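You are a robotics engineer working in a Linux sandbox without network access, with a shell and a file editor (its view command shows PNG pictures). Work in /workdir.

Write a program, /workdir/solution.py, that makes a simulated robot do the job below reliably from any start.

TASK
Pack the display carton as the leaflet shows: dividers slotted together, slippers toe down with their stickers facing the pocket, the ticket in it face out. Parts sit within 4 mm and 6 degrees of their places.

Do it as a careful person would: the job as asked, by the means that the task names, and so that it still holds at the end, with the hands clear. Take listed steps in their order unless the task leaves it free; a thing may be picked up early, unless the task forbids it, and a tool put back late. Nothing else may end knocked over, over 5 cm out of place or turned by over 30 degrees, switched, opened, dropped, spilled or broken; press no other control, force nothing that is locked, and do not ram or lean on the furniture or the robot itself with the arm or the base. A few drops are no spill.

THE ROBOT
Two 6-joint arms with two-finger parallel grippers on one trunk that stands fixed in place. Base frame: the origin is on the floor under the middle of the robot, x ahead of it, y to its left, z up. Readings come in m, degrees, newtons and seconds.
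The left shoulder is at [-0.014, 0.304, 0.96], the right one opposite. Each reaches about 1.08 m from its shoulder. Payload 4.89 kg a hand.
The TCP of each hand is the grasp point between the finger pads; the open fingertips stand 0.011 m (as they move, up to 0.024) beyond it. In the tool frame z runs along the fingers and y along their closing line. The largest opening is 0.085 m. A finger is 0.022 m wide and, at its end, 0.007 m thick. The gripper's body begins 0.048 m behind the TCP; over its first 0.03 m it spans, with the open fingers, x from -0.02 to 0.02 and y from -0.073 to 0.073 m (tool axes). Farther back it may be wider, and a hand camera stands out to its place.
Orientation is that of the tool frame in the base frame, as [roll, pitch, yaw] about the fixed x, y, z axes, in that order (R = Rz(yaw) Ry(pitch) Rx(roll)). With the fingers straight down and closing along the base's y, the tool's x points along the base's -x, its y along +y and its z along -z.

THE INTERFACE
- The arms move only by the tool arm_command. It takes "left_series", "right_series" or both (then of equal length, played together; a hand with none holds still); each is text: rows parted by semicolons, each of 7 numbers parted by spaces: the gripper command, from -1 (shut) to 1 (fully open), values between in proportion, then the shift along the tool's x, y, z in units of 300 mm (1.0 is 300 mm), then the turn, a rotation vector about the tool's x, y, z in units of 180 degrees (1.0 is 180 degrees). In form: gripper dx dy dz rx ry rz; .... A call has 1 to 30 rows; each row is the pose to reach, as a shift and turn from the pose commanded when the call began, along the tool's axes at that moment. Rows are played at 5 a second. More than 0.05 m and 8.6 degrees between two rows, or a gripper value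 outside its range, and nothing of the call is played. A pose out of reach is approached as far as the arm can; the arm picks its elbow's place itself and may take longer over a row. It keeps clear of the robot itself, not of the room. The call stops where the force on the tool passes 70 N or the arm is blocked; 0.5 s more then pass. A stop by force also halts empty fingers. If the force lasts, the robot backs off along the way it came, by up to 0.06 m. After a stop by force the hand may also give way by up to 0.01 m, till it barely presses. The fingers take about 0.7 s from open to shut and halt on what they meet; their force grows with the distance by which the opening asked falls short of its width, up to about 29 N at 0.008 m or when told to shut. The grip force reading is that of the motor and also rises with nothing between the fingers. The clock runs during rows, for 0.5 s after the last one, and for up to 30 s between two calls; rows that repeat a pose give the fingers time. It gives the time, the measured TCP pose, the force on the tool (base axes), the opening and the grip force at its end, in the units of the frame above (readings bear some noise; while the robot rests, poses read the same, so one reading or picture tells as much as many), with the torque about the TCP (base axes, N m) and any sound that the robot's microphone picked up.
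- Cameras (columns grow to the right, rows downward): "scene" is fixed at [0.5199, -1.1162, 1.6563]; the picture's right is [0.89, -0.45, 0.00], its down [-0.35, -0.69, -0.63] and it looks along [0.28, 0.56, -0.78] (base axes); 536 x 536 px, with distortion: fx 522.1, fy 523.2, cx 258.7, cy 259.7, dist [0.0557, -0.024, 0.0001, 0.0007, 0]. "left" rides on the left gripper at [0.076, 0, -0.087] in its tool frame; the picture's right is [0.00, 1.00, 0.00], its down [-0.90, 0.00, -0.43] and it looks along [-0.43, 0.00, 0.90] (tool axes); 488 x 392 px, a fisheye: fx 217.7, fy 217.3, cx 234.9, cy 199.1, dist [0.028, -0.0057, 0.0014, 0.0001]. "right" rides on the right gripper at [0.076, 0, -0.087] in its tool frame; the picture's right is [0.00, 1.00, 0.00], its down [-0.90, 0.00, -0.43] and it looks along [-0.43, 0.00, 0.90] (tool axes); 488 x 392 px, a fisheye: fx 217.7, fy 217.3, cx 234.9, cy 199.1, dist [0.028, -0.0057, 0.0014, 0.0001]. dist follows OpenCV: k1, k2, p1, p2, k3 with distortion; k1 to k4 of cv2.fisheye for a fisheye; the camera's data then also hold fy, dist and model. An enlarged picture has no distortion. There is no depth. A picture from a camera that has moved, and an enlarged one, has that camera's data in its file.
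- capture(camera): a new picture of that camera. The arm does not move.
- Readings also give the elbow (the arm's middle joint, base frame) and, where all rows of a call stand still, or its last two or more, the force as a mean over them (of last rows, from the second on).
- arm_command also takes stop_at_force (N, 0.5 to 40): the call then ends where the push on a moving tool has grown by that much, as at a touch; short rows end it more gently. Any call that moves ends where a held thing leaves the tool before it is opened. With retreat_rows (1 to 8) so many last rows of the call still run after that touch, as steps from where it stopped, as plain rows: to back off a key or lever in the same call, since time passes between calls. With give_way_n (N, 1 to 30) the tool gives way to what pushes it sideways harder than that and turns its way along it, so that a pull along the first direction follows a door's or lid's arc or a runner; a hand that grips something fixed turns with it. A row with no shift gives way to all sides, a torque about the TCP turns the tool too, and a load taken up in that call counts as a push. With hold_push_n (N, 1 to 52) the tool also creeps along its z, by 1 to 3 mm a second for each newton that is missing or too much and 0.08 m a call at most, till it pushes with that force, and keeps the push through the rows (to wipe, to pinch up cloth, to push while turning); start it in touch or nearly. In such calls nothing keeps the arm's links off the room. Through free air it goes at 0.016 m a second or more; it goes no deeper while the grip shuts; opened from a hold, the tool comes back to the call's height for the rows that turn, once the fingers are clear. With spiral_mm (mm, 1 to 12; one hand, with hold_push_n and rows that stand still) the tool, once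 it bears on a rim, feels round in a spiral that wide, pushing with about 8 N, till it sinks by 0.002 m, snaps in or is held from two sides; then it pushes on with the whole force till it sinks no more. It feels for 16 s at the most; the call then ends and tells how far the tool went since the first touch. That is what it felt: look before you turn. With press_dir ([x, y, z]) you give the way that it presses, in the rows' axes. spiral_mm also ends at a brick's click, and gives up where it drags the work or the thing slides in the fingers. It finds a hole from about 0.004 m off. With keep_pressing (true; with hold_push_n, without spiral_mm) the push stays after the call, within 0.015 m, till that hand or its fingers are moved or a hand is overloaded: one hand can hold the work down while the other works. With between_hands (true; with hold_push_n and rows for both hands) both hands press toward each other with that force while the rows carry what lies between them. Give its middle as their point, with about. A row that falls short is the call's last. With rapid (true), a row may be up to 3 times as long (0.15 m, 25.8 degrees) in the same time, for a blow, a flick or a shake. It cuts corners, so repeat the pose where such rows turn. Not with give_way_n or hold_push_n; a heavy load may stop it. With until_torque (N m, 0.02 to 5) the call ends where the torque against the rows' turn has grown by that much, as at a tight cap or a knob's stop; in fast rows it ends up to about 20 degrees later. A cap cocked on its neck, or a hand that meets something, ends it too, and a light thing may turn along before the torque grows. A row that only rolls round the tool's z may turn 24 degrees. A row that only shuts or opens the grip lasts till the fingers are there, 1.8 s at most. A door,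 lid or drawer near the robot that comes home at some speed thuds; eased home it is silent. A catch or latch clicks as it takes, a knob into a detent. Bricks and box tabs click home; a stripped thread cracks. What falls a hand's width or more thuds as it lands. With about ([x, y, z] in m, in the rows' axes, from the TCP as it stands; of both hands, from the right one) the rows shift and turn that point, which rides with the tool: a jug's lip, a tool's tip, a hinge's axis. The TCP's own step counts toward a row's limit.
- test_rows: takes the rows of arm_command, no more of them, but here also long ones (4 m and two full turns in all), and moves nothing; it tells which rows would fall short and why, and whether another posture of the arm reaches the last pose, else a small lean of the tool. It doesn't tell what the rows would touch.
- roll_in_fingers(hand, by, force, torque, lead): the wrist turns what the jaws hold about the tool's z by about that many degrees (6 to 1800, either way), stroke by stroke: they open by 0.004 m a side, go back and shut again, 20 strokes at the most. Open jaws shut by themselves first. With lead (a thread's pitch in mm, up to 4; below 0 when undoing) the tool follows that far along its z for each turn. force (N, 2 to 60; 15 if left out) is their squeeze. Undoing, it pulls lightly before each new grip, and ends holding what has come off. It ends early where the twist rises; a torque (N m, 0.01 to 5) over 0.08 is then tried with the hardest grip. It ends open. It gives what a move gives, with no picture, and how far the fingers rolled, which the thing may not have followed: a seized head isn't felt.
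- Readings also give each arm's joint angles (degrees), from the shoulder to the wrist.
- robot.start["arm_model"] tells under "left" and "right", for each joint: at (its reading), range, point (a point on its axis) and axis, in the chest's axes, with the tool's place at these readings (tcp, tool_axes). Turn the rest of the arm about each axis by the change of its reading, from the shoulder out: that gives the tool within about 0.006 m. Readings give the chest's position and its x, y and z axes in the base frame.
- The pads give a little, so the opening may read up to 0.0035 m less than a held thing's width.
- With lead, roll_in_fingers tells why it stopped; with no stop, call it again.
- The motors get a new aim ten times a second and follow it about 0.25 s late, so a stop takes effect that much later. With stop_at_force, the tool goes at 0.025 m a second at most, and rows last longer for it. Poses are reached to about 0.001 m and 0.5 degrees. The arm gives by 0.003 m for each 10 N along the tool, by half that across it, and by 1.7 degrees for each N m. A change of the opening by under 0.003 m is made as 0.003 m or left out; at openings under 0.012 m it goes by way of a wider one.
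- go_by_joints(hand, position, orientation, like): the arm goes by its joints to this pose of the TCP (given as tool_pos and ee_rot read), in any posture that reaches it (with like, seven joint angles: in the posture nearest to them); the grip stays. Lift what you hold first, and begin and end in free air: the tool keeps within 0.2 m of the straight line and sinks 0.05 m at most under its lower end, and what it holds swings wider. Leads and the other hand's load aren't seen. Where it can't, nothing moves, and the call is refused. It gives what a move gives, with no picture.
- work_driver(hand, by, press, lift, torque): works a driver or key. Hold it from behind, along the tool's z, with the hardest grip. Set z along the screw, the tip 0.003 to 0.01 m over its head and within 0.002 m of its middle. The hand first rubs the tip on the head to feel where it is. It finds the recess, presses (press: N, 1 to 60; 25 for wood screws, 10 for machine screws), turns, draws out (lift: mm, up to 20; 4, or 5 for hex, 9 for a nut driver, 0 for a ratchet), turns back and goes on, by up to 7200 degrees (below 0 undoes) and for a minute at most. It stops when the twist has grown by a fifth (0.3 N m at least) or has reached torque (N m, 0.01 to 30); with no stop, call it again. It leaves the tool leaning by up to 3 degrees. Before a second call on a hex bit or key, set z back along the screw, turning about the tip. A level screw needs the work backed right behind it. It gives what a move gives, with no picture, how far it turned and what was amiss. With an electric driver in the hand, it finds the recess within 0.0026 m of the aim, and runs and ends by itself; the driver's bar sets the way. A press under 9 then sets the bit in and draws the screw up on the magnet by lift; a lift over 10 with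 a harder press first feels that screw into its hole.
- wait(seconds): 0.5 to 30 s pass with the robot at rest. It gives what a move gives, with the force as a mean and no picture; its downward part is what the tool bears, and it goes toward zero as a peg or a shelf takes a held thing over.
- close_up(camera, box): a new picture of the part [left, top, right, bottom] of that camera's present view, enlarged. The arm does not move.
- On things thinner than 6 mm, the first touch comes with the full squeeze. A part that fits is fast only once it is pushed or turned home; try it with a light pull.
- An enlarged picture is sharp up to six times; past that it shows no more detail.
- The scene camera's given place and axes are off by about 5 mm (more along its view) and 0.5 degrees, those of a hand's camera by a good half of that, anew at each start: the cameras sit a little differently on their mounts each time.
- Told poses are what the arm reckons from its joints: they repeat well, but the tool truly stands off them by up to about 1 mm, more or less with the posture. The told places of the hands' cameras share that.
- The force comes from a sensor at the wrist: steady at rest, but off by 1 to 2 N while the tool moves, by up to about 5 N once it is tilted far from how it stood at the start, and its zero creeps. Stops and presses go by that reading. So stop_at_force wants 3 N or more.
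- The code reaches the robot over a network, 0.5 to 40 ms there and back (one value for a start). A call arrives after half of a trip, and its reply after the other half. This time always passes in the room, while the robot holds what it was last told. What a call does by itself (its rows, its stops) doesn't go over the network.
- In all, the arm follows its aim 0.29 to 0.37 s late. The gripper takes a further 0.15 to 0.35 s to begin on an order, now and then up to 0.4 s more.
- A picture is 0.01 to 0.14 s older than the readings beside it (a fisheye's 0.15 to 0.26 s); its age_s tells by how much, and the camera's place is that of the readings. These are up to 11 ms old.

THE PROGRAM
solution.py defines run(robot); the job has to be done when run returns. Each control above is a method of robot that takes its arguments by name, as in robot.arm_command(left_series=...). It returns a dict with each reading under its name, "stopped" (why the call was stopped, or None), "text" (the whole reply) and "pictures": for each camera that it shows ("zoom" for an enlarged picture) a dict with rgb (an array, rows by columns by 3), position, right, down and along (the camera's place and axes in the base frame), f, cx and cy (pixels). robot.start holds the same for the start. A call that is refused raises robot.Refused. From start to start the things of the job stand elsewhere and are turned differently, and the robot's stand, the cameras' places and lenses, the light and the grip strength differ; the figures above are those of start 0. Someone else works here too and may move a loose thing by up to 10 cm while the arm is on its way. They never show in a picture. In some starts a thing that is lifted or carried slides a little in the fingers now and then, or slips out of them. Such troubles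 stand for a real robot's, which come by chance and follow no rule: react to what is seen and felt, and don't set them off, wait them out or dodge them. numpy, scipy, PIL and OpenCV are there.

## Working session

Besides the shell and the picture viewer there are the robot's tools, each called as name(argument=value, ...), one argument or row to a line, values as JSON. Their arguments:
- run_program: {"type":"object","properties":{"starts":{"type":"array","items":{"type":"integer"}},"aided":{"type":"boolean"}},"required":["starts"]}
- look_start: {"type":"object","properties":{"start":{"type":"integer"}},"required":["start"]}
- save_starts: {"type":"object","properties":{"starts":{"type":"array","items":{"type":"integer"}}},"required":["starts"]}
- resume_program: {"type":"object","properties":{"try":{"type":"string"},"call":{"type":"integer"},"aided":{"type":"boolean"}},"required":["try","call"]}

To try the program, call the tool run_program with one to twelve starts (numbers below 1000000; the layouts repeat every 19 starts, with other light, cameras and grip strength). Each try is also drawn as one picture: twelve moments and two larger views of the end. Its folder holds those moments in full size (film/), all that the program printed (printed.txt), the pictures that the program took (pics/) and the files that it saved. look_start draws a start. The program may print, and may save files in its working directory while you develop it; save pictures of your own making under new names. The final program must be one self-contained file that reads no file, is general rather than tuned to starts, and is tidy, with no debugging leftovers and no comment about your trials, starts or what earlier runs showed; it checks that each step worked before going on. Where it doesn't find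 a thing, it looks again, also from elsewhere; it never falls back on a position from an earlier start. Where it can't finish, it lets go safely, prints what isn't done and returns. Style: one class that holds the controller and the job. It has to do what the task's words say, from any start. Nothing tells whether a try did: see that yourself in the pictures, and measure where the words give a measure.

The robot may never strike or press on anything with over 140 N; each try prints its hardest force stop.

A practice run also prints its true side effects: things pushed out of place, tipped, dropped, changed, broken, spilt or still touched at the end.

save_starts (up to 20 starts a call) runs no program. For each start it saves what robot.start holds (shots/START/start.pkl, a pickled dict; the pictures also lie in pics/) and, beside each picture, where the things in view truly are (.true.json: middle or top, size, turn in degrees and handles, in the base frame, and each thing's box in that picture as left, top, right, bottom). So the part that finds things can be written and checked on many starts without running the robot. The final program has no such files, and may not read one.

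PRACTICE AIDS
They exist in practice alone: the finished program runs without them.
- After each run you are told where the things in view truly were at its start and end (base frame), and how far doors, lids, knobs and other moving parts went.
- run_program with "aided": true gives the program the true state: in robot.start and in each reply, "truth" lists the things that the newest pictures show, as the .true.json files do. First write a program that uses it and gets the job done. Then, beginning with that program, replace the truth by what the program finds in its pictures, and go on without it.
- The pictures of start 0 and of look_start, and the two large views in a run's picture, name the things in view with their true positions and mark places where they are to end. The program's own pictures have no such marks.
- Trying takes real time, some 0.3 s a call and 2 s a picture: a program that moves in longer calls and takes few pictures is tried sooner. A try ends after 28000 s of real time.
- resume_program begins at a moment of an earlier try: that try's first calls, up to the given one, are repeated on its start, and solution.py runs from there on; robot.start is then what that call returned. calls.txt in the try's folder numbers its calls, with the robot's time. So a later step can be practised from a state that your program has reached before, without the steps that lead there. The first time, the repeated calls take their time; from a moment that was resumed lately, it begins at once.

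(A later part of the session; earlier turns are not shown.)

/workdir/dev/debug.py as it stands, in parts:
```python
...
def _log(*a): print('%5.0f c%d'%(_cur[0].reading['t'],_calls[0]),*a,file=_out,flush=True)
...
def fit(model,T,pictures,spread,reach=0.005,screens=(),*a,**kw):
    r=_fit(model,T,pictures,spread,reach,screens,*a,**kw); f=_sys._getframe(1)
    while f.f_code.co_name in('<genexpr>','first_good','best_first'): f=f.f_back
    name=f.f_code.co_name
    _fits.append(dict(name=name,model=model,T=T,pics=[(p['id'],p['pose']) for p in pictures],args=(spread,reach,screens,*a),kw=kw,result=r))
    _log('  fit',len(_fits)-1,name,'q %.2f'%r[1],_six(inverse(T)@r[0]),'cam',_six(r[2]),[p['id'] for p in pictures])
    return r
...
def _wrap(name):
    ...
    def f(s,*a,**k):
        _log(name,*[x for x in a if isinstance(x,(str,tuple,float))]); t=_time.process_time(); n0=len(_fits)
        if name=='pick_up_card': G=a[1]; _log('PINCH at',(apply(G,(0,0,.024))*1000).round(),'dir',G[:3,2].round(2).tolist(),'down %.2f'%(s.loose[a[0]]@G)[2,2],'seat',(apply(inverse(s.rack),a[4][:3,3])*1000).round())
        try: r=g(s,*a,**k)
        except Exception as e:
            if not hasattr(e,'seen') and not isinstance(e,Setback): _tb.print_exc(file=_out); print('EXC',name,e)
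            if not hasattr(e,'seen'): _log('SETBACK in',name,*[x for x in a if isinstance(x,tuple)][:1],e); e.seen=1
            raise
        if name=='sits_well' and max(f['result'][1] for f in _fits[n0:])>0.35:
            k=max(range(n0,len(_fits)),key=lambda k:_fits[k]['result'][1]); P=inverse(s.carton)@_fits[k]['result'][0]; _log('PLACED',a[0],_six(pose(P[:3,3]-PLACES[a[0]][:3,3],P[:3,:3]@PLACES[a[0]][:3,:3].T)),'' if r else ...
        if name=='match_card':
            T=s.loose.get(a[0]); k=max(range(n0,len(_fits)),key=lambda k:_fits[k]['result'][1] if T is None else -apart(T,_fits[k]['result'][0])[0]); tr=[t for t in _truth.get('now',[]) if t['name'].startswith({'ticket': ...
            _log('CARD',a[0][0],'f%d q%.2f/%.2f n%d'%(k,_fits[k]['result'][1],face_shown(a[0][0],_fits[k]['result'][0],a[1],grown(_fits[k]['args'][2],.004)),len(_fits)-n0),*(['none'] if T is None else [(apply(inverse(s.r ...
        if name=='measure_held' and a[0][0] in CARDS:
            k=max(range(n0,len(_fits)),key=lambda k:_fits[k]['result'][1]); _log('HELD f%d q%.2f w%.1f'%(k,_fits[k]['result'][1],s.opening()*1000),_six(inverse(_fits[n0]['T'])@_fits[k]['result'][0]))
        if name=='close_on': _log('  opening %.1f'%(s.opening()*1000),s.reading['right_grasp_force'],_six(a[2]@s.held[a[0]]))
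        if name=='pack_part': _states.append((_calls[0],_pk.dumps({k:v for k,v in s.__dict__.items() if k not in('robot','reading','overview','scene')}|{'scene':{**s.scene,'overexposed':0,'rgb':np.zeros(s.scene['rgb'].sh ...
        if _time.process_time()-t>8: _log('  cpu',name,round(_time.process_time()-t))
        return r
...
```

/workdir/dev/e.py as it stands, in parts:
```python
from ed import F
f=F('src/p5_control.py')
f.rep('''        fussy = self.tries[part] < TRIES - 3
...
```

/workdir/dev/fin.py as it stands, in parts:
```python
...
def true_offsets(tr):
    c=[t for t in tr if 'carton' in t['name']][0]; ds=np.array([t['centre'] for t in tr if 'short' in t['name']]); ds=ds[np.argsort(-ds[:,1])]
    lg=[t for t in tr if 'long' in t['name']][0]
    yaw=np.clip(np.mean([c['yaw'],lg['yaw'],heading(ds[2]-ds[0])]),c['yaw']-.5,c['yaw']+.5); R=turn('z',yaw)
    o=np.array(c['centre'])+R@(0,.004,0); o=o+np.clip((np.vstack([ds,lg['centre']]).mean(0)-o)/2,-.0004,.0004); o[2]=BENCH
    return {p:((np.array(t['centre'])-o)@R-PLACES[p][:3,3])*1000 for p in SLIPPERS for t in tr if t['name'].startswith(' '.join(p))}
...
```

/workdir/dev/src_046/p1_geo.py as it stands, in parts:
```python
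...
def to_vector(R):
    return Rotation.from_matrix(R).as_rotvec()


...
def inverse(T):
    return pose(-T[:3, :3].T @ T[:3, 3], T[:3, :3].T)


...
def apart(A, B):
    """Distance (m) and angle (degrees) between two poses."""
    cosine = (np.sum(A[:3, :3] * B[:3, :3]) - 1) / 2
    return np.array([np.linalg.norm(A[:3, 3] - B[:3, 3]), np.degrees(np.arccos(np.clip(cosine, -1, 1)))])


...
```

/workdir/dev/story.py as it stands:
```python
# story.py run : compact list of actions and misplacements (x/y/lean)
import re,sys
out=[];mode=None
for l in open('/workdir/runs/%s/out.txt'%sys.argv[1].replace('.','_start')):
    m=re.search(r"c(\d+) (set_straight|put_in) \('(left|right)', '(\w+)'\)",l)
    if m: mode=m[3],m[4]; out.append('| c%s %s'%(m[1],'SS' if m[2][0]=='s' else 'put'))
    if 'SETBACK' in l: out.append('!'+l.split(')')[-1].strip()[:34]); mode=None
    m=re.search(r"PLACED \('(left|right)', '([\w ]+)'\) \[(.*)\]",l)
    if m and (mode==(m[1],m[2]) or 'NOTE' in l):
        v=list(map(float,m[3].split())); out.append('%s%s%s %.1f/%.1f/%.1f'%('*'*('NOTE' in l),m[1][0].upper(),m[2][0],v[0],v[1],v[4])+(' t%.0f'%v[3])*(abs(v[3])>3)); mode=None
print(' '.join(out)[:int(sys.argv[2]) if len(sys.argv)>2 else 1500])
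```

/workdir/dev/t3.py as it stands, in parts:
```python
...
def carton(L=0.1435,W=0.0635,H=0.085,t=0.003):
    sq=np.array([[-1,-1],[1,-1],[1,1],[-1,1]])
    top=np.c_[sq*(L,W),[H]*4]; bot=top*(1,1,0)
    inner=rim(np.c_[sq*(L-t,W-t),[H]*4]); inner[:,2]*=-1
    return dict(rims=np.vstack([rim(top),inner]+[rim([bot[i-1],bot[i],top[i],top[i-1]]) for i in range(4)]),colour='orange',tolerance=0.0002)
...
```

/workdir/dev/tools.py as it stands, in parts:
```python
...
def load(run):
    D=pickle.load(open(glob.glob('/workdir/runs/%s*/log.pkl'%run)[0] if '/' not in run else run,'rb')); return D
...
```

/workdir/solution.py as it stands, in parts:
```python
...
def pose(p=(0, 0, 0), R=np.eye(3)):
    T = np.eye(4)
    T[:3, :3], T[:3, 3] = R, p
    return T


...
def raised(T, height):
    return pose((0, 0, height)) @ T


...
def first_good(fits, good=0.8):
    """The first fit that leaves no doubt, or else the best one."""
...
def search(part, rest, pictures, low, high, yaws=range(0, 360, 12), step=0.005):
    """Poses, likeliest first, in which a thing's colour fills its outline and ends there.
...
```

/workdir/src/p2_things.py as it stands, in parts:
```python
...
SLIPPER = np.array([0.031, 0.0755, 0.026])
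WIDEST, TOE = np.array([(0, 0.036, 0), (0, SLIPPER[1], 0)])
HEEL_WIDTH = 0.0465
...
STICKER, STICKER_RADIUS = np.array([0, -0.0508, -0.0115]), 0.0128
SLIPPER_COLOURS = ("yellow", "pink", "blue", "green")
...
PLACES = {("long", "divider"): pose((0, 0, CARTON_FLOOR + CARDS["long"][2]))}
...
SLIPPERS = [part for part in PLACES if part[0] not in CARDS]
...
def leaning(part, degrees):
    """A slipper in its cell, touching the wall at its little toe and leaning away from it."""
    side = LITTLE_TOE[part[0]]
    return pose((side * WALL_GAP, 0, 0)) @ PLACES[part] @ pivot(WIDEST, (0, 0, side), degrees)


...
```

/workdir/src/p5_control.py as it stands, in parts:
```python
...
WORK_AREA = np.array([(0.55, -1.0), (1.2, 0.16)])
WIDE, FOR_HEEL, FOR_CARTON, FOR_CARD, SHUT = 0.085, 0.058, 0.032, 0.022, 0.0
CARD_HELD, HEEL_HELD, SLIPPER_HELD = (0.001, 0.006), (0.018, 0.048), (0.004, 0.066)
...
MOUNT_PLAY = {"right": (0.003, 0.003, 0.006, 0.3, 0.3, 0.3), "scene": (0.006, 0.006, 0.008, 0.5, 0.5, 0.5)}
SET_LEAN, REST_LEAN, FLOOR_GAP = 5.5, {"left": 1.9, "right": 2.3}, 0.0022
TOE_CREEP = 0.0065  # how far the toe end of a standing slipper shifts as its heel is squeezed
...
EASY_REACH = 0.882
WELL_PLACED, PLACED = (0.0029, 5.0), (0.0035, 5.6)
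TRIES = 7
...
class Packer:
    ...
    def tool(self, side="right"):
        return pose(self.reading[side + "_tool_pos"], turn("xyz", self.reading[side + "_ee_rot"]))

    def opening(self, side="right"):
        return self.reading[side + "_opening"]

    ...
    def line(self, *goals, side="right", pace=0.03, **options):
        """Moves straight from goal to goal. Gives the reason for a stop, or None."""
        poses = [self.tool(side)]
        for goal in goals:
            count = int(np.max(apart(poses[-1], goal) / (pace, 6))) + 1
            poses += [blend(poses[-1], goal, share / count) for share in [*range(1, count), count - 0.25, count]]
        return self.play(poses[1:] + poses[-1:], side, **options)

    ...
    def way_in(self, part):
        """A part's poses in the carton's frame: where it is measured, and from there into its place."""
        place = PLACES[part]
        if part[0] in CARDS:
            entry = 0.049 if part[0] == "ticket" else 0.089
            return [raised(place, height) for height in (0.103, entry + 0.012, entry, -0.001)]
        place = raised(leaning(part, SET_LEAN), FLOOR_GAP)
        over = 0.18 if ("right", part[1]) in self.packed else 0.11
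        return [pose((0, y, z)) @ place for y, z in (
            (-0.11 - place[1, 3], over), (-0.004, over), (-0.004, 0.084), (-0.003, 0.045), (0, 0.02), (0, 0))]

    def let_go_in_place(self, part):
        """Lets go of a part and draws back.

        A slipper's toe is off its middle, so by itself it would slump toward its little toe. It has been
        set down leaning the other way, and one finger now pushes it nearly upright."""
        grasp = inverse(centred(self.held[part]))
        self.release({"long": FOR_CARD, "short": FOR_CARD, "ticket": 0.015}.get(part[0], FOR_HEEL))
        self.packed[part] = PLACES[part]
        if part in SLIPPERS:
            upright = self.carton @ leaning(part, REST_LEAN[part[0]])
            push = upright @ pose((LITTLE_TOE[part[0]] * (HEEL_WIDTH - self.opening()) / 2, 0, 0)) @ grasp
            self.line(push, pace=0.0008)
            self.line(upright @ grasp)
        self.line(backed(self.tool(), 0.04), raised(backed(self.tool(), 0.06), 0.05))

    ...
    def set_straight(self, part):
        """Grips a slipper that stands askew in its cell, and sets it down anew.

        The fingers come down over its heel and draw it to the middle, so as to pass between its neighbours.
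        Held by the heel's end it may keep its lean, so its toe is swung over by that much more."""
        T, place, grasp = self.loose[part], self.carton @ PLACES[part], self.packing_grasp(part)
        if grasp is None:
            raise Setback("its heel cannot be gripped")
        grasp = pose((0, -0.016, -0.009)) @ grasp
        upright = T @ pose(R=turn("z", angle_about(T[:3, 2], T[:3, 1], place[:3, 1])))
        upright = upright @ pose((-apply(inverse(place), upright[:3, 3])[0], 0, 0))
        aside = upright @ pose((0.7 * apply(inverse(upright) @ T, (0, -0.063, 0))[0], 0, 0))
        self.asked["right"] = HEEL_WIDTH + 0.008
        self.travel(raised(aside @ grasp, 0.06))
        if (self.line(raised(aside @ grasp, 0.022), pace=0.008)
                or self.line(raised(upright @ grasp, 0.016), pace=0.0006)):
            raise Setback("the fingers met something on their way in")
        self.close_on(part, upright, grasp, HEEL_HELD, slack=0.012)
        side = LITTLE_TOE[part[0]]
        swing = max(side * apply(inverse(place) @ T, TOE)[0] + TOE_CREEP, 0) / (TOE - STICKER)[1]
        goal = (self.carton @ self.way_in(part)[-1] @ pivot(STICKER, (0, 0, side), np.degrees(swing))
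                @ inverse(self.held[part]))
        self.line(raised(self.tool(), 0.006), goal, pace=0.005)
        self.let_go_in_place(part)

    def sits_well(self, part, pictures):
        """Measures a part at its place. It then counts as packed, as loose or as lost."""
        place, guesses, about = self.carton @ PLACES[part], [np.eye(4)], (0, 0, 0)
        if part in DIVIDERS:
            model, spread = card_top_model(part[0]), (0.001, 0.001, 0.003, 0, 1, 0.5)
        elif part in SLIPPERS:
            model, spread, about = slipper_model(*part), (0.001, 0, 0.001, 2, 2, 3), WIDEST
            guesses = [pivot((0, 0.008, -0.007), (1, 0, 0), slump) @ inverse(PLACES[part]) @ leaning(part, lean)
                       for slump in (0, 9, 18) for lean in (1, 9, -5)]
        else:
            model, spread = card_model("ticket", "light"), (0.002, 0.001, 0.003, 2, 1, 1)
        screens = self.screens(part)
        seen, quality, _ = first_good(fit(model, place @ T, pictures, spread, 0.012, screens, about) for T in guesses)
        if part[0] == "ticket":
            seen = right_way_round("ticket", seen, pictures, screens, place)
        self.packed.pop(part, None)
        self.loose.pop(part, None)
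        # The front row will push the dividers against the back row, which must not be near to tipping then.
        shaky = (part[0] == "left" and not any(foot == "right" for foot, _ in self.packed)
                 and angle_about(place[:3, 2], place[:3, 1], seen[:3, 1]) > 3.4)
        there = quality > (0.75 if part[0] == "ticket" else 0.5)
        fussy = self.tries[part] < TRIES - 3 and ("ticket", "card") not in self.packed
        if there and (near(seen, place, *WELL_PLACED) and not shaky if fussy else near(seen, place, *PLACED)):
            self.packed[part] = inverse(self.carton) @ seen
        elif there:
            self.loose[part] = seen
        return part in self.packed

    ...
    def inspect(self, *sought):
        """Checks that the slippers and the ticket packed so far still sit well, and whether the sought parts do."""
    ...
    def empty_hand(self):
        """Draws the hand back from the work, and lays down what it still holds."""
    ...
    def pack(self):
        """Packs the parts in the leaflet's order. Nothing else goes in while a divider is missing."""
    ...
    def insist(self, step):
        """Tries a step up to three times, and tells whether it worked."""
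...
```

```bash
cd /workdir && cat dev/lib.py && cat > dev/t_y.py <<'EOF'
# all sits_well measurements against truth
exec(open('/workdir/dev/fin.py').read().split("if __name__")[0])
from multiprocessing import Pool
def one(path):
    D=load(path); out=[]; C=None; groups=[]
    for k,f in enumerate(D['fits']):
        if f['name']=='carton_seen' and f['result'][1]>0.55: C=f['result'][0]; kc=k
        if f['name']=='sits_well' and len(f['model'])==2 and f['model'][0]['colour'] in SLIPPER_COLOURS:
            part=min([p for p in SLIPPERS if p[1]==f['model'][0]['colour']],key=lambda p:apart(C@PLACES[p],f['T'])[0])
            if groups and groups[-1][0]==(kc,part): groups[-1][2].append((k,f))
            else: groups.append([(kc,part),C,[(k,f)]])
    for (kc,part),C,fs in groups:
        g=int(np.argmax([f['result'][1] for k,f in fs])); k,f=fs[g]
        try: tr=true_offsets(D['pics'][[i for i,_ in f['pics'] if D['pics'][i]['camera']=='scene'][0]]['truth'])[part]
        except Exception as e:
            try: tr=true_offsets(D['pics'][f['pics'][0][0]]['truth'])[part]
            except Exception: continue
        P=inverse(C)@f['result'][0]; P0=inverse(C)@fs[0][1]['result'][0]
        out.append((path.split('/')[-2],k,part,g,len(fs),len(f['pics']),f['result'][1],(P[:3,3]-PLACES[part][:3,3])*1e3,np.degrees(to_vector(P[:3,:3]@PLACES[part][:3,:3].T)),tr,fs[0][1]['result'][1],(P0[:3,3]-PLACES[part][:3,3])*1e3))
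    return out
if __name__=='__main__':
    paths=sorted(sum((glob.glob('/workdir/runs/%s*/log.pkl'%p) for p in sys.argv[1:]),[]))
    with Pool(2) as P: R=sum(P.map(one,paths),[])
    pickle.dump(R,open('/workdir/dev/ty.pkl','wb'))
    for npic in (2,3):
        for g in range(9):
            S=[r for r in R if r[3]==g and r[5]==npic]
            if S: e=np.array([r[7]-r[9] for r in S]); print(npic,g,len(S),'err',e.mean(0),e.std(0),'max',np.abs(e).max(0),'q %.2f'%np.mean([r[6] for r in S]))
    n=0
    for r in R:
        if (abs(r[7][1]-r[9][1])>2.2 or r[7][1]<-3) and n<25: n+=1; print(r[0],r[1],r[2][0][0]+r[2][1][0],r[3:6],'q%.2f'%r[6],r[7][:2],r[8],'true',r[9][:2],'first q%.2f'%r[10],r[11][:2])
EOF
python dev/t_y.py 051
```

```text
for f in ('p0_head','p1_geo','p2_things','p3_vision','p4_arm'): exec(compile(open('/workdir/src/%s.py'%f).read(),f+'.py','exec'))
exec(open('/workdir/dev/tools.py').read())
2 0 107 err [-0.1  0.6 -0.7] [0.5 0.5 0.1] max [1.3 2.1 1. ] q 0.92
2 1 9 err [ 0.   0.3 -0.6] [0.5 0.5 0.2] max [0.8 1.1 1.2] q 0.80
2 2 2 err [-0.1  0.3 -0.8] [0.5 0.3 0. ] max [0.5 0.6 0.8] q 0.79
2 3 2 err [ 0.8 -3.6  1. ] [0.1 0.5 0. ] max [0.9 4.1 1. ] q 0.79
3 0 427 err [ 0.6  0.  -0.3] [10.9  4.9  2.6] max [224.5 101.6  53.4] q 0.88
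3 1 63 err [ 0.4  0.5 -0.8] [0.6 0.6 0.4] max [1.9 2.  1.4] q 0.81
3 2 28 err [-12.7   1.8   1.8] [66.7  9.3  9.9] max [359.2  50.2  52.9] q 0.72
3 3 16 err [-16.3   9.7   4.2] [64.2 46.  12.8] max [264.8 187.7  53.6] q 0.73
3 4 5 err [-36.2 -18.   11.3] [74.1 31.8 21.6] max [184.4  81.7  54.5] q 0.66
3 5 6 err [ 0.3 -2.   1.2] [0.4 0.6 0.5] max [1.  2.7 1.8] q 0.80
051_start80 256 ry (3, 9, 3) q0.26 [3.  4.3] [-12.6   7.2  -1.1] true [ 267.8 -183.5] first q0.13 [ 3.2 -2. ]
051_start85 294 rb (3, 4, 2) q0.80 [-1.5 -3.5] [-2.3  1.6 -1. ] true [-2.4  0.6] first q0.79 [-1.9 -0.1]
051_start85 387 lb (3, 9, 3) q0.80 [ 1.9 -3.5] [-1.2 -1.5 -0.1] true [ 2.  -0.5] first q0.77 [ 2.  -1.1]
051_start85 441 ly (4, 9, 3) q0.78 [ 1.1 -3.5] [-1.4 -2.5 -0.9] true [ 1.9 -0.9] first q0.77 [ 0.8 -0.8]
051_start85 460 rp (5, 9, 3) q0.77 [-2.  -3.4] [-0.8 -0.1  1.2] true [-2.4 -1.2] first q0.76 [-2.2 -1.4]
051_start85 561 ly (3, 9, 3) q0.78 [-0.7 -2.1] [-2.5 -4.9  0.2] true [-1.1  0.7] first q0.77 [-0.8  0.6]
051_start85 780 ly (4, 5, 3) q0.81 [-3.8 -2. ] [ -2.7 -10.   -0.5] true [-4.8  0.7] first q0.29 [-2.3 -0.7]
051_start85 817 ly (3, 9, 3) q0.77 [-0.3 -2.3] [-2.2 -4.5  0.6] true [0.2 0.3] first q0.77 [-0.4  0.5]
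051_start85 867 ly (3, 9, 3) q0.78 [-0.2 -2.3] [-2.1 -4.4  0.6] true [0.8 0.3] first q0.76 [-0.3  0.4]
051_start85 917 lb (5, 9, 3) q0.78 [ 5.6 -2.8] [-1.7  4.  -0.9] true [ 5.3 -0.1] first q0.77 [ 5.7 -0.4]
051_start85 1159 lb (5, 6, 3) q0.81 [ 1.6 -2.2] [-2.2 -3.1 -0.4] true [1.8 0.5] first q0.79 [1.5 0.3]
051_start85 1431 lb (3, 4, 3) q0.80 [ 0.3 -2.1] [-1.9 -3.8 -0.3] true [0.5 0.1] first q0.80 [0.7 0.4]
051_start90 276 rp (0, 9, 3) q0.27 [ 0.7 -3.1] [ 4.1  4.4 -0. ] true [-223.8   98.5] first q0.27 [ 0.7 -3.1]
051_start90 318 rb (3, 9, 2) q0.78 [-1.7 -4.1] [-1.4  1.2  0.3] true [-2.4 -1. ] first q0.75 [-2.3 -1.1]
051_start90 561 rb (4, 9, 3) q0.75 [-0.7 -0.2] [-2.2  2.3 -0.4] true [-1.8  2.1] first q0.75 [-0.5  1.6]
051_start90 698 rp (3, 9, 3) q0.79 [ 0.2 -0.5] [-2.2  2.9  0.1] true [0.2 1.8] first q0.79 [-0.   1.6]
051_start90 726 ry (3, 9, 3) q0.74 [-1.4 -3.5] [-1.2 -0.4 -0.4] true [-2.5 -1.6] first q0.73 [-2.1 -1.4]
051_start90 736 rb (3, 9, 3) q0.74 [-0.4 -0.6] [-2.2  2.  -0.3] true [-1.1  1.7] first q0.73 [-0.4  1.3]
051_start90 754 rb (3, 9, 3) q0.74 [-0.7 -0.8] [-2.1  1.6 -0.5] true [-1.1  1.8] first q0.73 [-0.7  1.1]
051_start93 234 lb (4, 9, 3) q0.18 [-2.4 -1.7] [-5.1 -7.7  0.9] true [182.  80.] first q0.14 [0.  1.2]
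051_start93 273 lp (2, 9, 3) q0.18 [8.8 0.1] [-1.2 10.2 -0.6] true [368.  -50.1] first q0.17 [2.7 1.8]
```

```bash
cd /workdir && ls runs/050*/ | head -30; for d in runs/050*/; do ls $d*.py 2>/dev/null; done | head -1 | xargs -I{} diff {} runs/051_start85/solution.py | head -60; grep -n "def heel_width" -A12 dev/src_046/*.py; grep -n "heel_width" dev/src_046/p5*.py; grep -n "def fingertip" -A5 src/p4_arm.py
```

```text
runs/050_start79/:
calls.txt
film
film.png
log.pkl
out.txt
pics
printed.txt
solution.py

runs/050_start80/:
calls.txt
film
film.png
log.pkl
out.txt
pics
printed.txt
solution.py
115a116
> HEEL_WIDTH = 0.0465
786,790d786
< def heel_width(grasp):
<     """How wide a slipper is between the fingertips of a heel grasp."""
<     return 0.0545 + 0.22 * apply(grasp, (0, 0, fingertip(0.03)))[1]
< 
< 
1595c1591
<             push = upright @ pose((LITTLE_TOE[part[0]] * (heel_width(grasp) - self.opening()) / 2, 0, 0)) @ grasp
---
>             push = upright @ pose((LITTLE_TOE[part[0]] * (HEEL_WIDTH - self.opening()) / 2, 0, 0)) @ grasp
1633c1629
<         self.asked["right"] = heel_width(grasp) + 0.011
---
>         self.asked["right"] = HEEL_WIDTH + 0.008
1653c1649
<             guesses = [pivot((0, 0.003, -SLIPPER[2]), (1, 0, 0), slump) @ inverse(PLACES[part]) @ leaning(part, lean)
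---
>             guesses = [pivot((0, 0.008, -0.007), (1, 0, 0), slump) @ inverse(PLACES[part]) @ leaning(part, lean)
1889,1911d1884
< _pivot=pivot; _spoil=[None,0]
< def pivot(point,axis,degrees):
<     if point is STICKER and _spoil[0] is not None: return _pivot(point,axis,_spoil[0])@_pivot((0,0.003,-SLIPPER[2]),(1,0,0),_spoil[1])
<     return _pivot(point,axis,degrees)
< def job(p):
<     global WELL_PLACED
<     p.insist(p.set_up); p.tries['ticket','card']=TRIES; WELL_PLACED=(.012,14); p.pack()
<     def state(part):
<         if p.lost([part]): return np.full(3,np.nan)
<         P=p.packed[part] if part in p.packed else inverse(p.carton)@p.loose[part]
<         v=_six(pose(P[:3,3]-PLACES[part][:3,3],P[:3,:3]@PLACES[part][:3,:3].T)); s=LITTLE_TOE[part[0]]; return np.array([v[0]*s,v[4]*s,v[3]])
<     def again(part):
<         if part in p.packed: p.loose[part]=p.carton@p.packed.pop(part)
<         p.set_straight(part); p.inspect(*SLIPPERS)
<     for rnd in range(2):
<         for k,part in enumerate(SLIPPERS):
<             try:
<                 _spoil[:]=-4.5+1.5*rnd,9*rnd; again(part)
<                 _spoil[0]=None; a=state(part); c=p.carton; o={q:state(q) for q in SLIPPERS if q!=part}
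<                 again(part)
<                 _log('EXP',part[0][0]+part[1][0],'%.1f/%.1f/%.0f>%.1f/%.1f/%.0f(%.1f,%.1f)'%(*a,*state(part),apart(c,p.carton)[0]*1e3,max(abs(state(q)[0]-v[0]) for q,v in o.items())))
<             except Exception as e:
<                 _log('EXP FAIL',part[0][0]+part[1][0],_spoil[0],str(e)[:30]); p.empty_hand(); p.inspect(*SLIPPERS)
dev/src_046/p4_arm.py:137:def heel_width(grasp):
dev/src_046/p4_arm.py-138-    """How wide a slipper is between the fingertips of a heel grasp."""
dev/src_046/p4_arm.py-139-    return 0.0545 + 0.22 * apply(grasp, (0, 0, fingertip(0.03)))[1]
dev/src_046/p4_arm.py-140-
dev/src_046/p4_arm.py-141-
dev/src_046/p4_arm.py-142-def any_grasps(T):
dev/src_046/p4_arm.py-143-    """Tool poses (in its own frame) and openings that grip a slipper at T from above, the surest first."""
dev/src_046/p4_arm.py-144-    found, up = [], T[2, :3]
dev/src_046/p4_arm.py-145-    ways = [(0, 0), *itertools.product((12, 24, 36, 48, 58, 66), range(0, 360, 15))]
dev/src_046/p4_arm.py-146-    for (rank, (y, z, axis, opening)), (lean, toward) in itertools.product(enumerate(HOLDS), ways):
dev/src_046/p4_arm.py-147-        along = pointing(0, lean, toward)[:, 2] @ T[:3, :3]
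dev/src_046/p4_arm.py-148-        square, level = unit(np.eye(3)[axis] - along[axis] * along), unit(np.cross(along, up))
dev/src_046/p4_arm.py-149-        lines = [square, level] if lean and abs(square @ level) < 0.99 else [square]
739:            push = upright @ pose((LITTLE_TOE[part[0]] * (heel_width(grasp) - self.opening()) / 2, 0, 0)) @ grasp
776:        self.asked["right"] = heel_width(grasp) + 0.011
56:def fingertip(opening):
57-    """How far the fingertips stand beyond the TCP."""
58-    return np.interp(opening, (0, 0.03, 0.06, 0.085), (0.024, 0.023, 0.0185, 0.011))
59-
60-
61-def hand_balls(opening):
```

```bash
cd /workdir && cat dev/tr.py; sed -n '/^47[3-9]\|^48[0-5]/p' runs/051_start85/calls.txt | cut -c1-110; python dev/tr.py 051.85 'left yellow' 473 485;  python dev/tr.py 051.85 'left pink' 473 485
```

```text
# tr.py run 'left yellow' c0 c1 : true carton and slipper per call, in the carton frame at c0
exec(open('/workdir/dev/lib.py').read())
D=load('/workdir/runs/%s/log.pkl'%sys.argv[1].replace('.','_start'))
for name,c0,c1 in zip(sys.argv[2::3],map(int,sys.argv[3::3]),map(int,sys.argv[4::3])):
  o=None; last=None; print(name)
  for c,n,tr in D['truth']:
    if c0<=c<=c1:
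        g=lambda s:[t for t in tr if s in t['name']]
        if not g('carton') or not g(name): continue
        ca,s=g('carton')[0],g(name)[0]
        if o is None: R=turn('z',ca['yaw']); o=np.array(ca['centre'])+R@(0,.004,0); y0=ca['yaw']; o[2]=BENCH
        dc=((np.array(ca['centre'])-o)@R+(0,.004,0))*1e3; ds=((np.array(s['centre'])-o)@R-PLACES[tuple(name.split())][:3,3])*1e3
        l='carton %4.1f %4.1f y%d | slip %4.1f %4.1f %4.1f y%d t%s'%(*dc[:2],ca['yaw']-y0,*ds,(s['yaw']-y0)%360-180,s['tilt'])
        if l!=last: print(' c%d'%c,l)
        last=l
473 923.6 s close_up
474 926.1 s arm_command
475 928.2 s arm_command
476 933.5 s arm_command
477 935.0 s arm_command
478 937.1 s arm_command
479 939.2 s arm_command
480 940.6 s arm_command
481 944.9 s arm_command
482 946.2 s arm_command
483 948.5 s arm_command
484 948.5 s close_up
485 948.5 s close_up
left yellow
 c473 carton -0.0 -0.0 y0 | slip  1.4 -0.1  0.5 y0 t90
 c480 carton -0.0 -0.0 y0 | slip -5.6  0.6  0.5 y0 t90
 c481 carton -0.0 -0.0 y0 | slip -4.6  0.5  0.5 y0 t90
left pink
 c473 carton -0.0 -0.0 y0 | slip -5.5 -2.6  0.5 y0 t90
 c476 carton -0.0 -0.0 y0 | slip -3.6 -2.9  0.5 y0 t90
 c477 carton -0.0 -0.0 y0 | slip -0.5 -2.2  0.5 y0 t90
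 c478 carton -0.0 -0.0 y0 | slip  1.6 -1.4  0.5 y0 t90
 c479 carton -0.0 -0.0 y0 | slip  2.7 -0.5  1.5 y-1 t90
 c480 carton -0.0 -0.0 y0 | slip -3.3 -0.9  0.5 y0 t90
 c481 carton -0.0 -0.0 y0 | slip  1.6 -1.4  0.5 y0 t90
 c482 carton -0.0 -0.0 y0 | slip  0.6 -1.3  0.5 y0 t90
```

```bash
cd /workdir && cp -r src dev/src_051 && python - <<'EOF'
import re
p='src/p5_control.py'; s=open(p).read()
def rep(a,b):
    global s
    assert s.count(a)==1,(a,s.count(a)); s=s.replace(a,b)
rep('WIDE, FOR_HEEL, FOR_CARTON, FOR_CARD, SHUT = 0.085, 0.058, 0.032, 0.022, 0.0','WIDE, FOR_HEEL, AMONG_HEELS, FOR_CARTON, FOR_CARD, SHUT = 0.085, 0.058, 0.05, 0.032, 0.022, 0.0')
rep('{"left": 1.9, "right": 2.3}','{"left": 1.6, "right": 2.2}')
rep('WELL_PLACED, PLACED = (0.0029, 5.0), (0.0035, 5.6)','WELL_PLACED, PLACED = (0.0031, 5.0), (0.0035, 5.6)')
rep('''        return [pose((0, y, z)) @ place for y, z in (
            (-0.11 - place[1, 3], over), (-0.004, over), (-0.004, 0.084), (-0.003, 0.045), (0, 0.02), (0, 0))]

    def let_go_in_place(self, part):''','''        way = (-0.11 - place[1, 3], over), (-0.004, over), (-0.004, 0.084), (-0.003, 0.045), (0, 0.02), (0.0006, 0)
        return [pose((0, y, z)) @ place for y, z in way]

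    def let_go_in_place(self, part, opening=FOR_HEEL, width=HEEL_WIDTH):''')
rep('.get(part[0], FOR_HEEL))','.get(part[0], opening))')
rep('(HEEL_WIDTH - self.opening()) / 2','(width - self.opening()) / 2')
rep('''        Held by the heel's end it may keep its lean, so its toe is swung over by that much more."""''','''        Held by the heel's end it may keep its lean, so its toe is swung over by that much more. The fingers
        let go near the cell's middle and open only a little, or they would tip the next slipper."""''')
rep('self.asked["right"] = HEEL_WIDTH + 0.008','self.asked["right"] = AMONG_HEELS + 0.004')
rep('''        goal = (self.carton @ self.way_in(part)[-1] @ pivot(STICKER, (0, 0, side), np.degrees(swing))
                @ inverse(self.held[part]))
        self.line(raised(self.tool(), 0.006), goal, pace=0.005)
        self.let_go_in_place(part)''','''        goal = (self.carton @ raised(leaning(part, SET_LEAN), FLOOR_GAP) @ pivot(TOE, (0, 0, side), -0.9)
                @ pivot(STICKER, (0, 0, side), np.degrees(swing)))
        self.line(raised(self.tool(), 0.006), goal @ inverse(self.held[part]), pace=0.005)
        self.let_go_in_place(part, AMONG_HEELS, HEEL_END_WIDTH)''')
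rep('''        seen, quality, _ = first_good(fit(model, place @ T, pictures, spread, 0.012, screens, about) for T in guesses)
''','''        # A fit that has strayed far from its guess is less exact than one that began near its end.
        fits = ((place @ T, *fit(model, place @ T, pictures, spread, 0.012, screens, about)[:2]) for T in guesses)
        seen, quality = first_good((T, share - 0.015 * max(apart(guess, T)[1] - 4.5, 0)) for guess, T, share in fits)
''')
open(p,'w').write(s)
p='src/p2_things.py'; s=open(p).read()
rep('HEEL_WIDTH = 0.0465','HEEL_WIDTH, HEEL_END_WIDTH = 0.0465, 0.0445')
open(p,'w').write(s)
p='dev/debug.py'; s=open(p).read()
rep("k=max(range(n0,len(_fits)),key=lambda k:_fits[k]['result'][1]); P=inverse","k=max(range(n0,len(_fits)),key=lambda k:_fits[k]['result'][1]-.015*max(apart(_fits[k]['T'],_fits[k]['result'][0])[1]-4.5,0)); P=inverse")
open(p,'w').write(s)
EOF
sed -i "s/g=int(np.argmax(\[f\['result'\]\[1\] for k,f in fs\]))/g=int(np.argmax([f['result'][1]-.015*max(apart(f['T'],f['result'][0])[1]-4.5,0) for k,f in fs]))/; s/R=sum(P.map(one,paths),\[\])/R=[r for r in sum(P.map(one,paths),[]) if r[6]>.5]/" dev/t_y.py && python dev/t_y.py 051 && awk 'length>120' src/*.py
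cat > dev/j.py <<'EOF'
_pivot=pivot; _spoil=[None,0]
def pivot(point,axis,degrees):
    if point is STICKER and _spoil[0] is not None: return _pivot(point,axis,_spoil[0])@_pivot((0,0.003,-SLIPPER[2]),(1,0,0),_spoil[1])
    return _pivot(point,axis,degrees)
def job(p):
    p.insist(p.set_up); p.tries['ticket','card']=TRIES; p.pack(); rest=dict(REST_LEAN)
    for rnd,(kind,ks) in enumerate((('tip',(0,2,4,6)),('slump',(1,3,5,7)),('tip',(1,3,5,7)),('slump',(0,2,4,6)))):
        _log('EXP spoil',kind)
        for k in ks:
            part=SLIPPERS[k]
            try:
                if kind=='tip': REST_LEAN.update(left=8,right=8)
                else: _spoil[:]=-3.5,4.5*(rnd-1)
                if part in p.packed: p.loose[part]=p.carton@p.packed.pop(part)
                p.set_straight(part)
            except Exception as e: p.empty_hand()
            REST_LEAN.update(rest); _spoil[0]=None
        p.inspect(*SLIPPERS)
        for q in SLIPPERS: p.tries[q]=0
        n=sum(q not in p.packed for q in SLIPPERS); _log('EXP mend'); p.pack()
        _log('EXP done',kind,'bad',n,'tries',sum(p.tries[q] for q in SLIPPERS),'left',[q for q in SLIPPERS if q not in p.packed])
EOF
python - <<'EOF'
p='/workdir/dev/story.py'; s=open(p).read()
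s=s.replace("    m=re.search(r\"c(\\d+) (set_straight","    if 'EXP spoil' in l: out.append('\\n'+l.split('EXP')[1].strip())\n    if 'EXP mend' in l: out.append('MEND')\n    m=re.search(r\"c(\\d+) (set_straight",1)
open(p,'w').write(s)
EOF
./build.sh dev/debug.py dev/j.py && python -c "import ast;ast.parse(open('/workdir/solution.py').read())"
```

```text
2 0 116 err [-0.1  0.5 -0.7] [0.5 0.6 0.1] max [1.3 2.1 1. ] q 0.91
2 1 4 err [ 0.1  0.2 -0.7] [0.4 0.2 0.3] max [0.5 0.3 1.2] q 0.83
3 0 499 err [ 0.1  0.2 -0.4] [0.5 0.5 0.3] max [1.4 2.1 1.1] q 0.86
3 1 29 err [ 0.7  0.8 -1.1] [0.7 0.5 0.3] max [1.9 1.7 1.6] q 0.85
3 2 13 err [ 0.5 -0.4  0.8] [0.5 0.4 0.6] max [1.4 1.  1.5] q 0.75
1908 solution.py
```

run_program(
  starts=[85,90,80],
  aided=true,
)

```text
start 85: the program ran to its end; ended at 3188 s after 1666 calls; force stops 0; side effects: none; picture: runs/052_start85/film.png
truly, at the start (base frame, m): display carton middle [0.878, -0.473, 0.782], turned -83.0 degrees; long divider middle [0.738, -0.47, 0.786], turned -90.0 degrees; size ticket middle [0.648, -0.547, 0.789], turned -90.0 degrees; short divider middle [0.693, -0.393, 0.786], turned -90.0 degrees; short divider middle [0.693, -0.547, 0.786], turned -90.0 degrees; short divider middle [0.648, -0.393, 0.786], turned -90.0 degrees; left yellow toddler slipper middle [0.969, -0.103, 0.766], turned -34.0 degrees; right yellow toddler slipper middle [0.722, -0.702, 0.766], turned -97.0 degrees; left pink toddler slipper middle [0.73, -0.833, 0.766], turned -86.0 degrees; right pink toddler slipper middle [0.884, -0.249, 0.766], turned 89.0 degrees; left blue toddler slipper middle [0.911, -0.689, 0.766], turned -92.0 degrees; right blue toddler slipper middle [0.693, -0.197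, 0.766], turned -67.0 degrees; left green toddler slipper middle [0.746, -0.069, 0.766], turned 69.0 degrees; right green toddler slipper middle [0.967, -0.826, 0.766], turned -141.0 degrees; hinge pin middle [0.679, 0.11, 0.757], turned -90.0 degrees; cartridge fuse middle [0.675, 0.184, 0.759], turned -90.0 degrees
truly, at the end (base frame, m): display carton middle [0.882, -0.476, 0.782], turned -83.0 degrees; long divider middle [0.886, -0.476, 0.782], turned -83.0 degrees; size ticket middle [0.648, -0.547, 0.789], turned -90.0 degrees; short divider middle [0.887, -0.476, 0.782], turned 6.0 degrees; short divider middle [0.879, -0.407, 0.782], turned 6.0 degrees; short divider middle [0.894, -0.544, 0.782], turned 6.0 degrees; left yellow toddler slipper middle [0.904, -0.371, 0.82], turned 97.0 degrees; right yellow toddler slipper middle [0.843, -0.376, 0.82], turned 98.0 degrees; left pink toddler slipper middle [0.911, -0.44, 0.82], turned 96.0 degrees; right pink toddler slipper middle [0.852, -0.444, 0.82], turned 96.0 degrees; left blue toddler slipper middle [0.919, -0.508, 0.82], turned 96.0 degrees; right blue toddler slipper middle [0.861, -0.511, 0.82], turned 96.0 degrees; left green toddler slipper middle [0.926, -0.578, 0.82], turned 97.0 degrees; right green toddler slipper middle [0.87, -0.58, 0.82], turned 96.0 degrees; leaflet middle [1.117, -0.475, 0.873], turned -88.0 degrees; insulating bar middle [0.74, 0.44, 0.765], turned -90.0 degrees

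start 90: the program ran to its end; ended at 1656 s after 866 calls; force stops 0; side effects: none; picture: runs/052_start90/film.png
truly, at the start (base frame, m): display carton middle [0.883, -0.429, 0.782], turned -83.0 degrees; long divider middle [0.738, -0.42, 0.786], turned -90.0 degrees; size ticket middle [0.648, -0.497, 0.789], turned -90.0 degrees; short divider middle [0.693, -0.343, 0.786], turned -90.0 degrees; short divider middle [0.693, -0.497, 0.786], turned -90.0 degrees; short divider middle [0.648, -0.343, 0.786], turned -90.0 degrees; left yellow toddler slipper middle [0.859, -0.022, 0.766], turned 12.0 degrees; right yellow toddler slipper middle [0.645, -0.654, 0.766], turned -115.0 degrees; left pink toddler slipper middle [0.703, -0.788, 0.766], turned 68.0 degrees; right pink toddler slipper middle [0.883, -0.214, 0.766], turned -86.0 degrees; left blue toddler slipper middle [0.854, -0.644, 0.766], turned -93.0 degrees; right blue toddler slipper middle [0.697, -0.201, 0.766], turned -90.0 degrees; left green toddler slipper middle [0.681, -0.051, 0.766], turned -175.0 degrees; right green toddler slipper middle [0.935, -0.769, 0.766], turned -117.0 degrees; hinge pin middle [0.679, 0.16, 0.757], turned -90.0 degrees
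truly, at the end (base frame, m): display carton middle [0.886, -0.428, 0.782], turned -83.0 degrees; long divider middle [0.889, -0.428, 0.782], turned -84.0 degrees; size ticket middle [0.648, -0.497, 0.789], turned -90.0 degrees; short divider middle [0.889, -0.427, 0.782], turned 6.0 degrees; short divider middle [0.882, -0.359, 0.782], turned 6.0 degrees; short divider middle [0.897, -0.496, 0.782], turned 6.0 degrees; left yellow toddler slipper middle [0.907, -0.324, 0.819], turned 96.0 degrees; right yellow toddler slipper middle [0.849, -0.326, 0.82], turned 97.0 degrees; left pink toddler slipper middle [0.912, -0.391, 0.82], turned 96.0 degrees; right pink toddler slipper middle [0.857, -0.394, 0.82], turned 96.0 degrees; left blue toddler slipper middle [0.922, -0.46, 0.82], turned 96.0 degrees; right blue toddler slipper middle [0.862, -0.463, 0.82], turned 96.0 degrees; left green toddler slipper middle [0.927, -0.529, 0.82], turned 97.0 degrees; right green toddler slipper middle [0.873, -0.531, 0.82], turned 96.0 degrees; leaflet middle [1.108, -0.371, 0.873], turned -92.0 degrees; insulating bar middle [0.74, 0.49, 0.765], turned -90.0 degrees

start 80: the program ran to its end; ended at 1590 s after 822 calls; force stops 0; side effects: none; picture: runs/052_start80/film.png
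truly, at the start (base frame, m): display carton middle [0.885, -0.406, 0.782], turned -70.0 degrees; long divider middle [0.738, -0.42, 0.786], turned -90.0 degrees; size ticket middle [0.648, -0.497, 0.789], turned -90.0 degrees; short divider middle [0.693, -0.343, 0.786], turned -90.0 degrees; short divider middle [0.693, -0.497, 0.786], turned -90.0 degrees; short divider middle [0.648, -0.343, 0.786], turned -90.0 degrees; left yellow toddler slipper middle [0.898, -0.059, 0.766], turned -104.0 degrees; right yellow toddler slipper middle [0.715, -0.665, 0.766], turned -97.0 degrees; left pink toddler slipper middle [0.712, -0.781, 0.766], turned -98.0 degrees; right pink toddler slipper middle [0.903, -0.181, 0.766], turned -102.0 degrees; left blue toddler slipper middle [0.908, -0.623, 0.766], turned -94.0 degrees; right blue toddler slipper middle [0.707, -0.196, 0.766], turned -87.0 degrees; left green toddler slipper middle [0.725, -0.064, 0.766], turned 88.0 degrees; right green toddler slipper middle [0.928, -0.758, 0.766], turned 86.0 degrees; hinge pin middle [0.679, 0.16, 0.757], turned -90.0 degrees; cartridge fuse middle [0.675, 0.234, 0.759], turned -90.0 degrees
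truly, at the end (base frame, m): display carton middle [0.889, -0.405, 0.782], turned -70.0 degrees; long divider middle [0.893, -0.403, 0.782], turned -70.0 degrees; size ticket middle [0.648, -0.497, 0.789], turned -90.0 degrees; short divider middle [0.893, -0.403, 0.782], turned 19.0 degrees; short divider middle [0.87, -0.338, 0.782], turned 19.0 degrees; short divider middle [0.916, -0.469, 0.782], turned 19.0 degrees; left yellow toddler slipper middle [0.883, -0.298, 0.82], turned 109.0 degrees; right yellow toddler slipper middle [0.829, -0.314, 0.819], turned 110.0 degrees; left pink toddler slipper middle [0.907, -0.364, 0.82], turned 109.0 degrees; right pink toddler slipper middle [0.854, -0.379, 0.82], turned 110.0 degrees; left blue toddler slipper middle [0.932, -0.428, 0.82], turned 110.0 degrees; right blue toddler slipper middle [0.877, -0.444, 0.82], turned 109.0 degrees; left green toddler slipper middle [0.954, -0.494, 0.82], turned 110.0 degrees; right green toddler slipper middle [0.901, -0.509, 0.82], turned 109.0 degrees; leaflet middle [1.132, -0.406, 0.873], turned -90.0 degrees; insulating bar middle [0.74, 0.49, 0.765], turned -90.0 degrees
```

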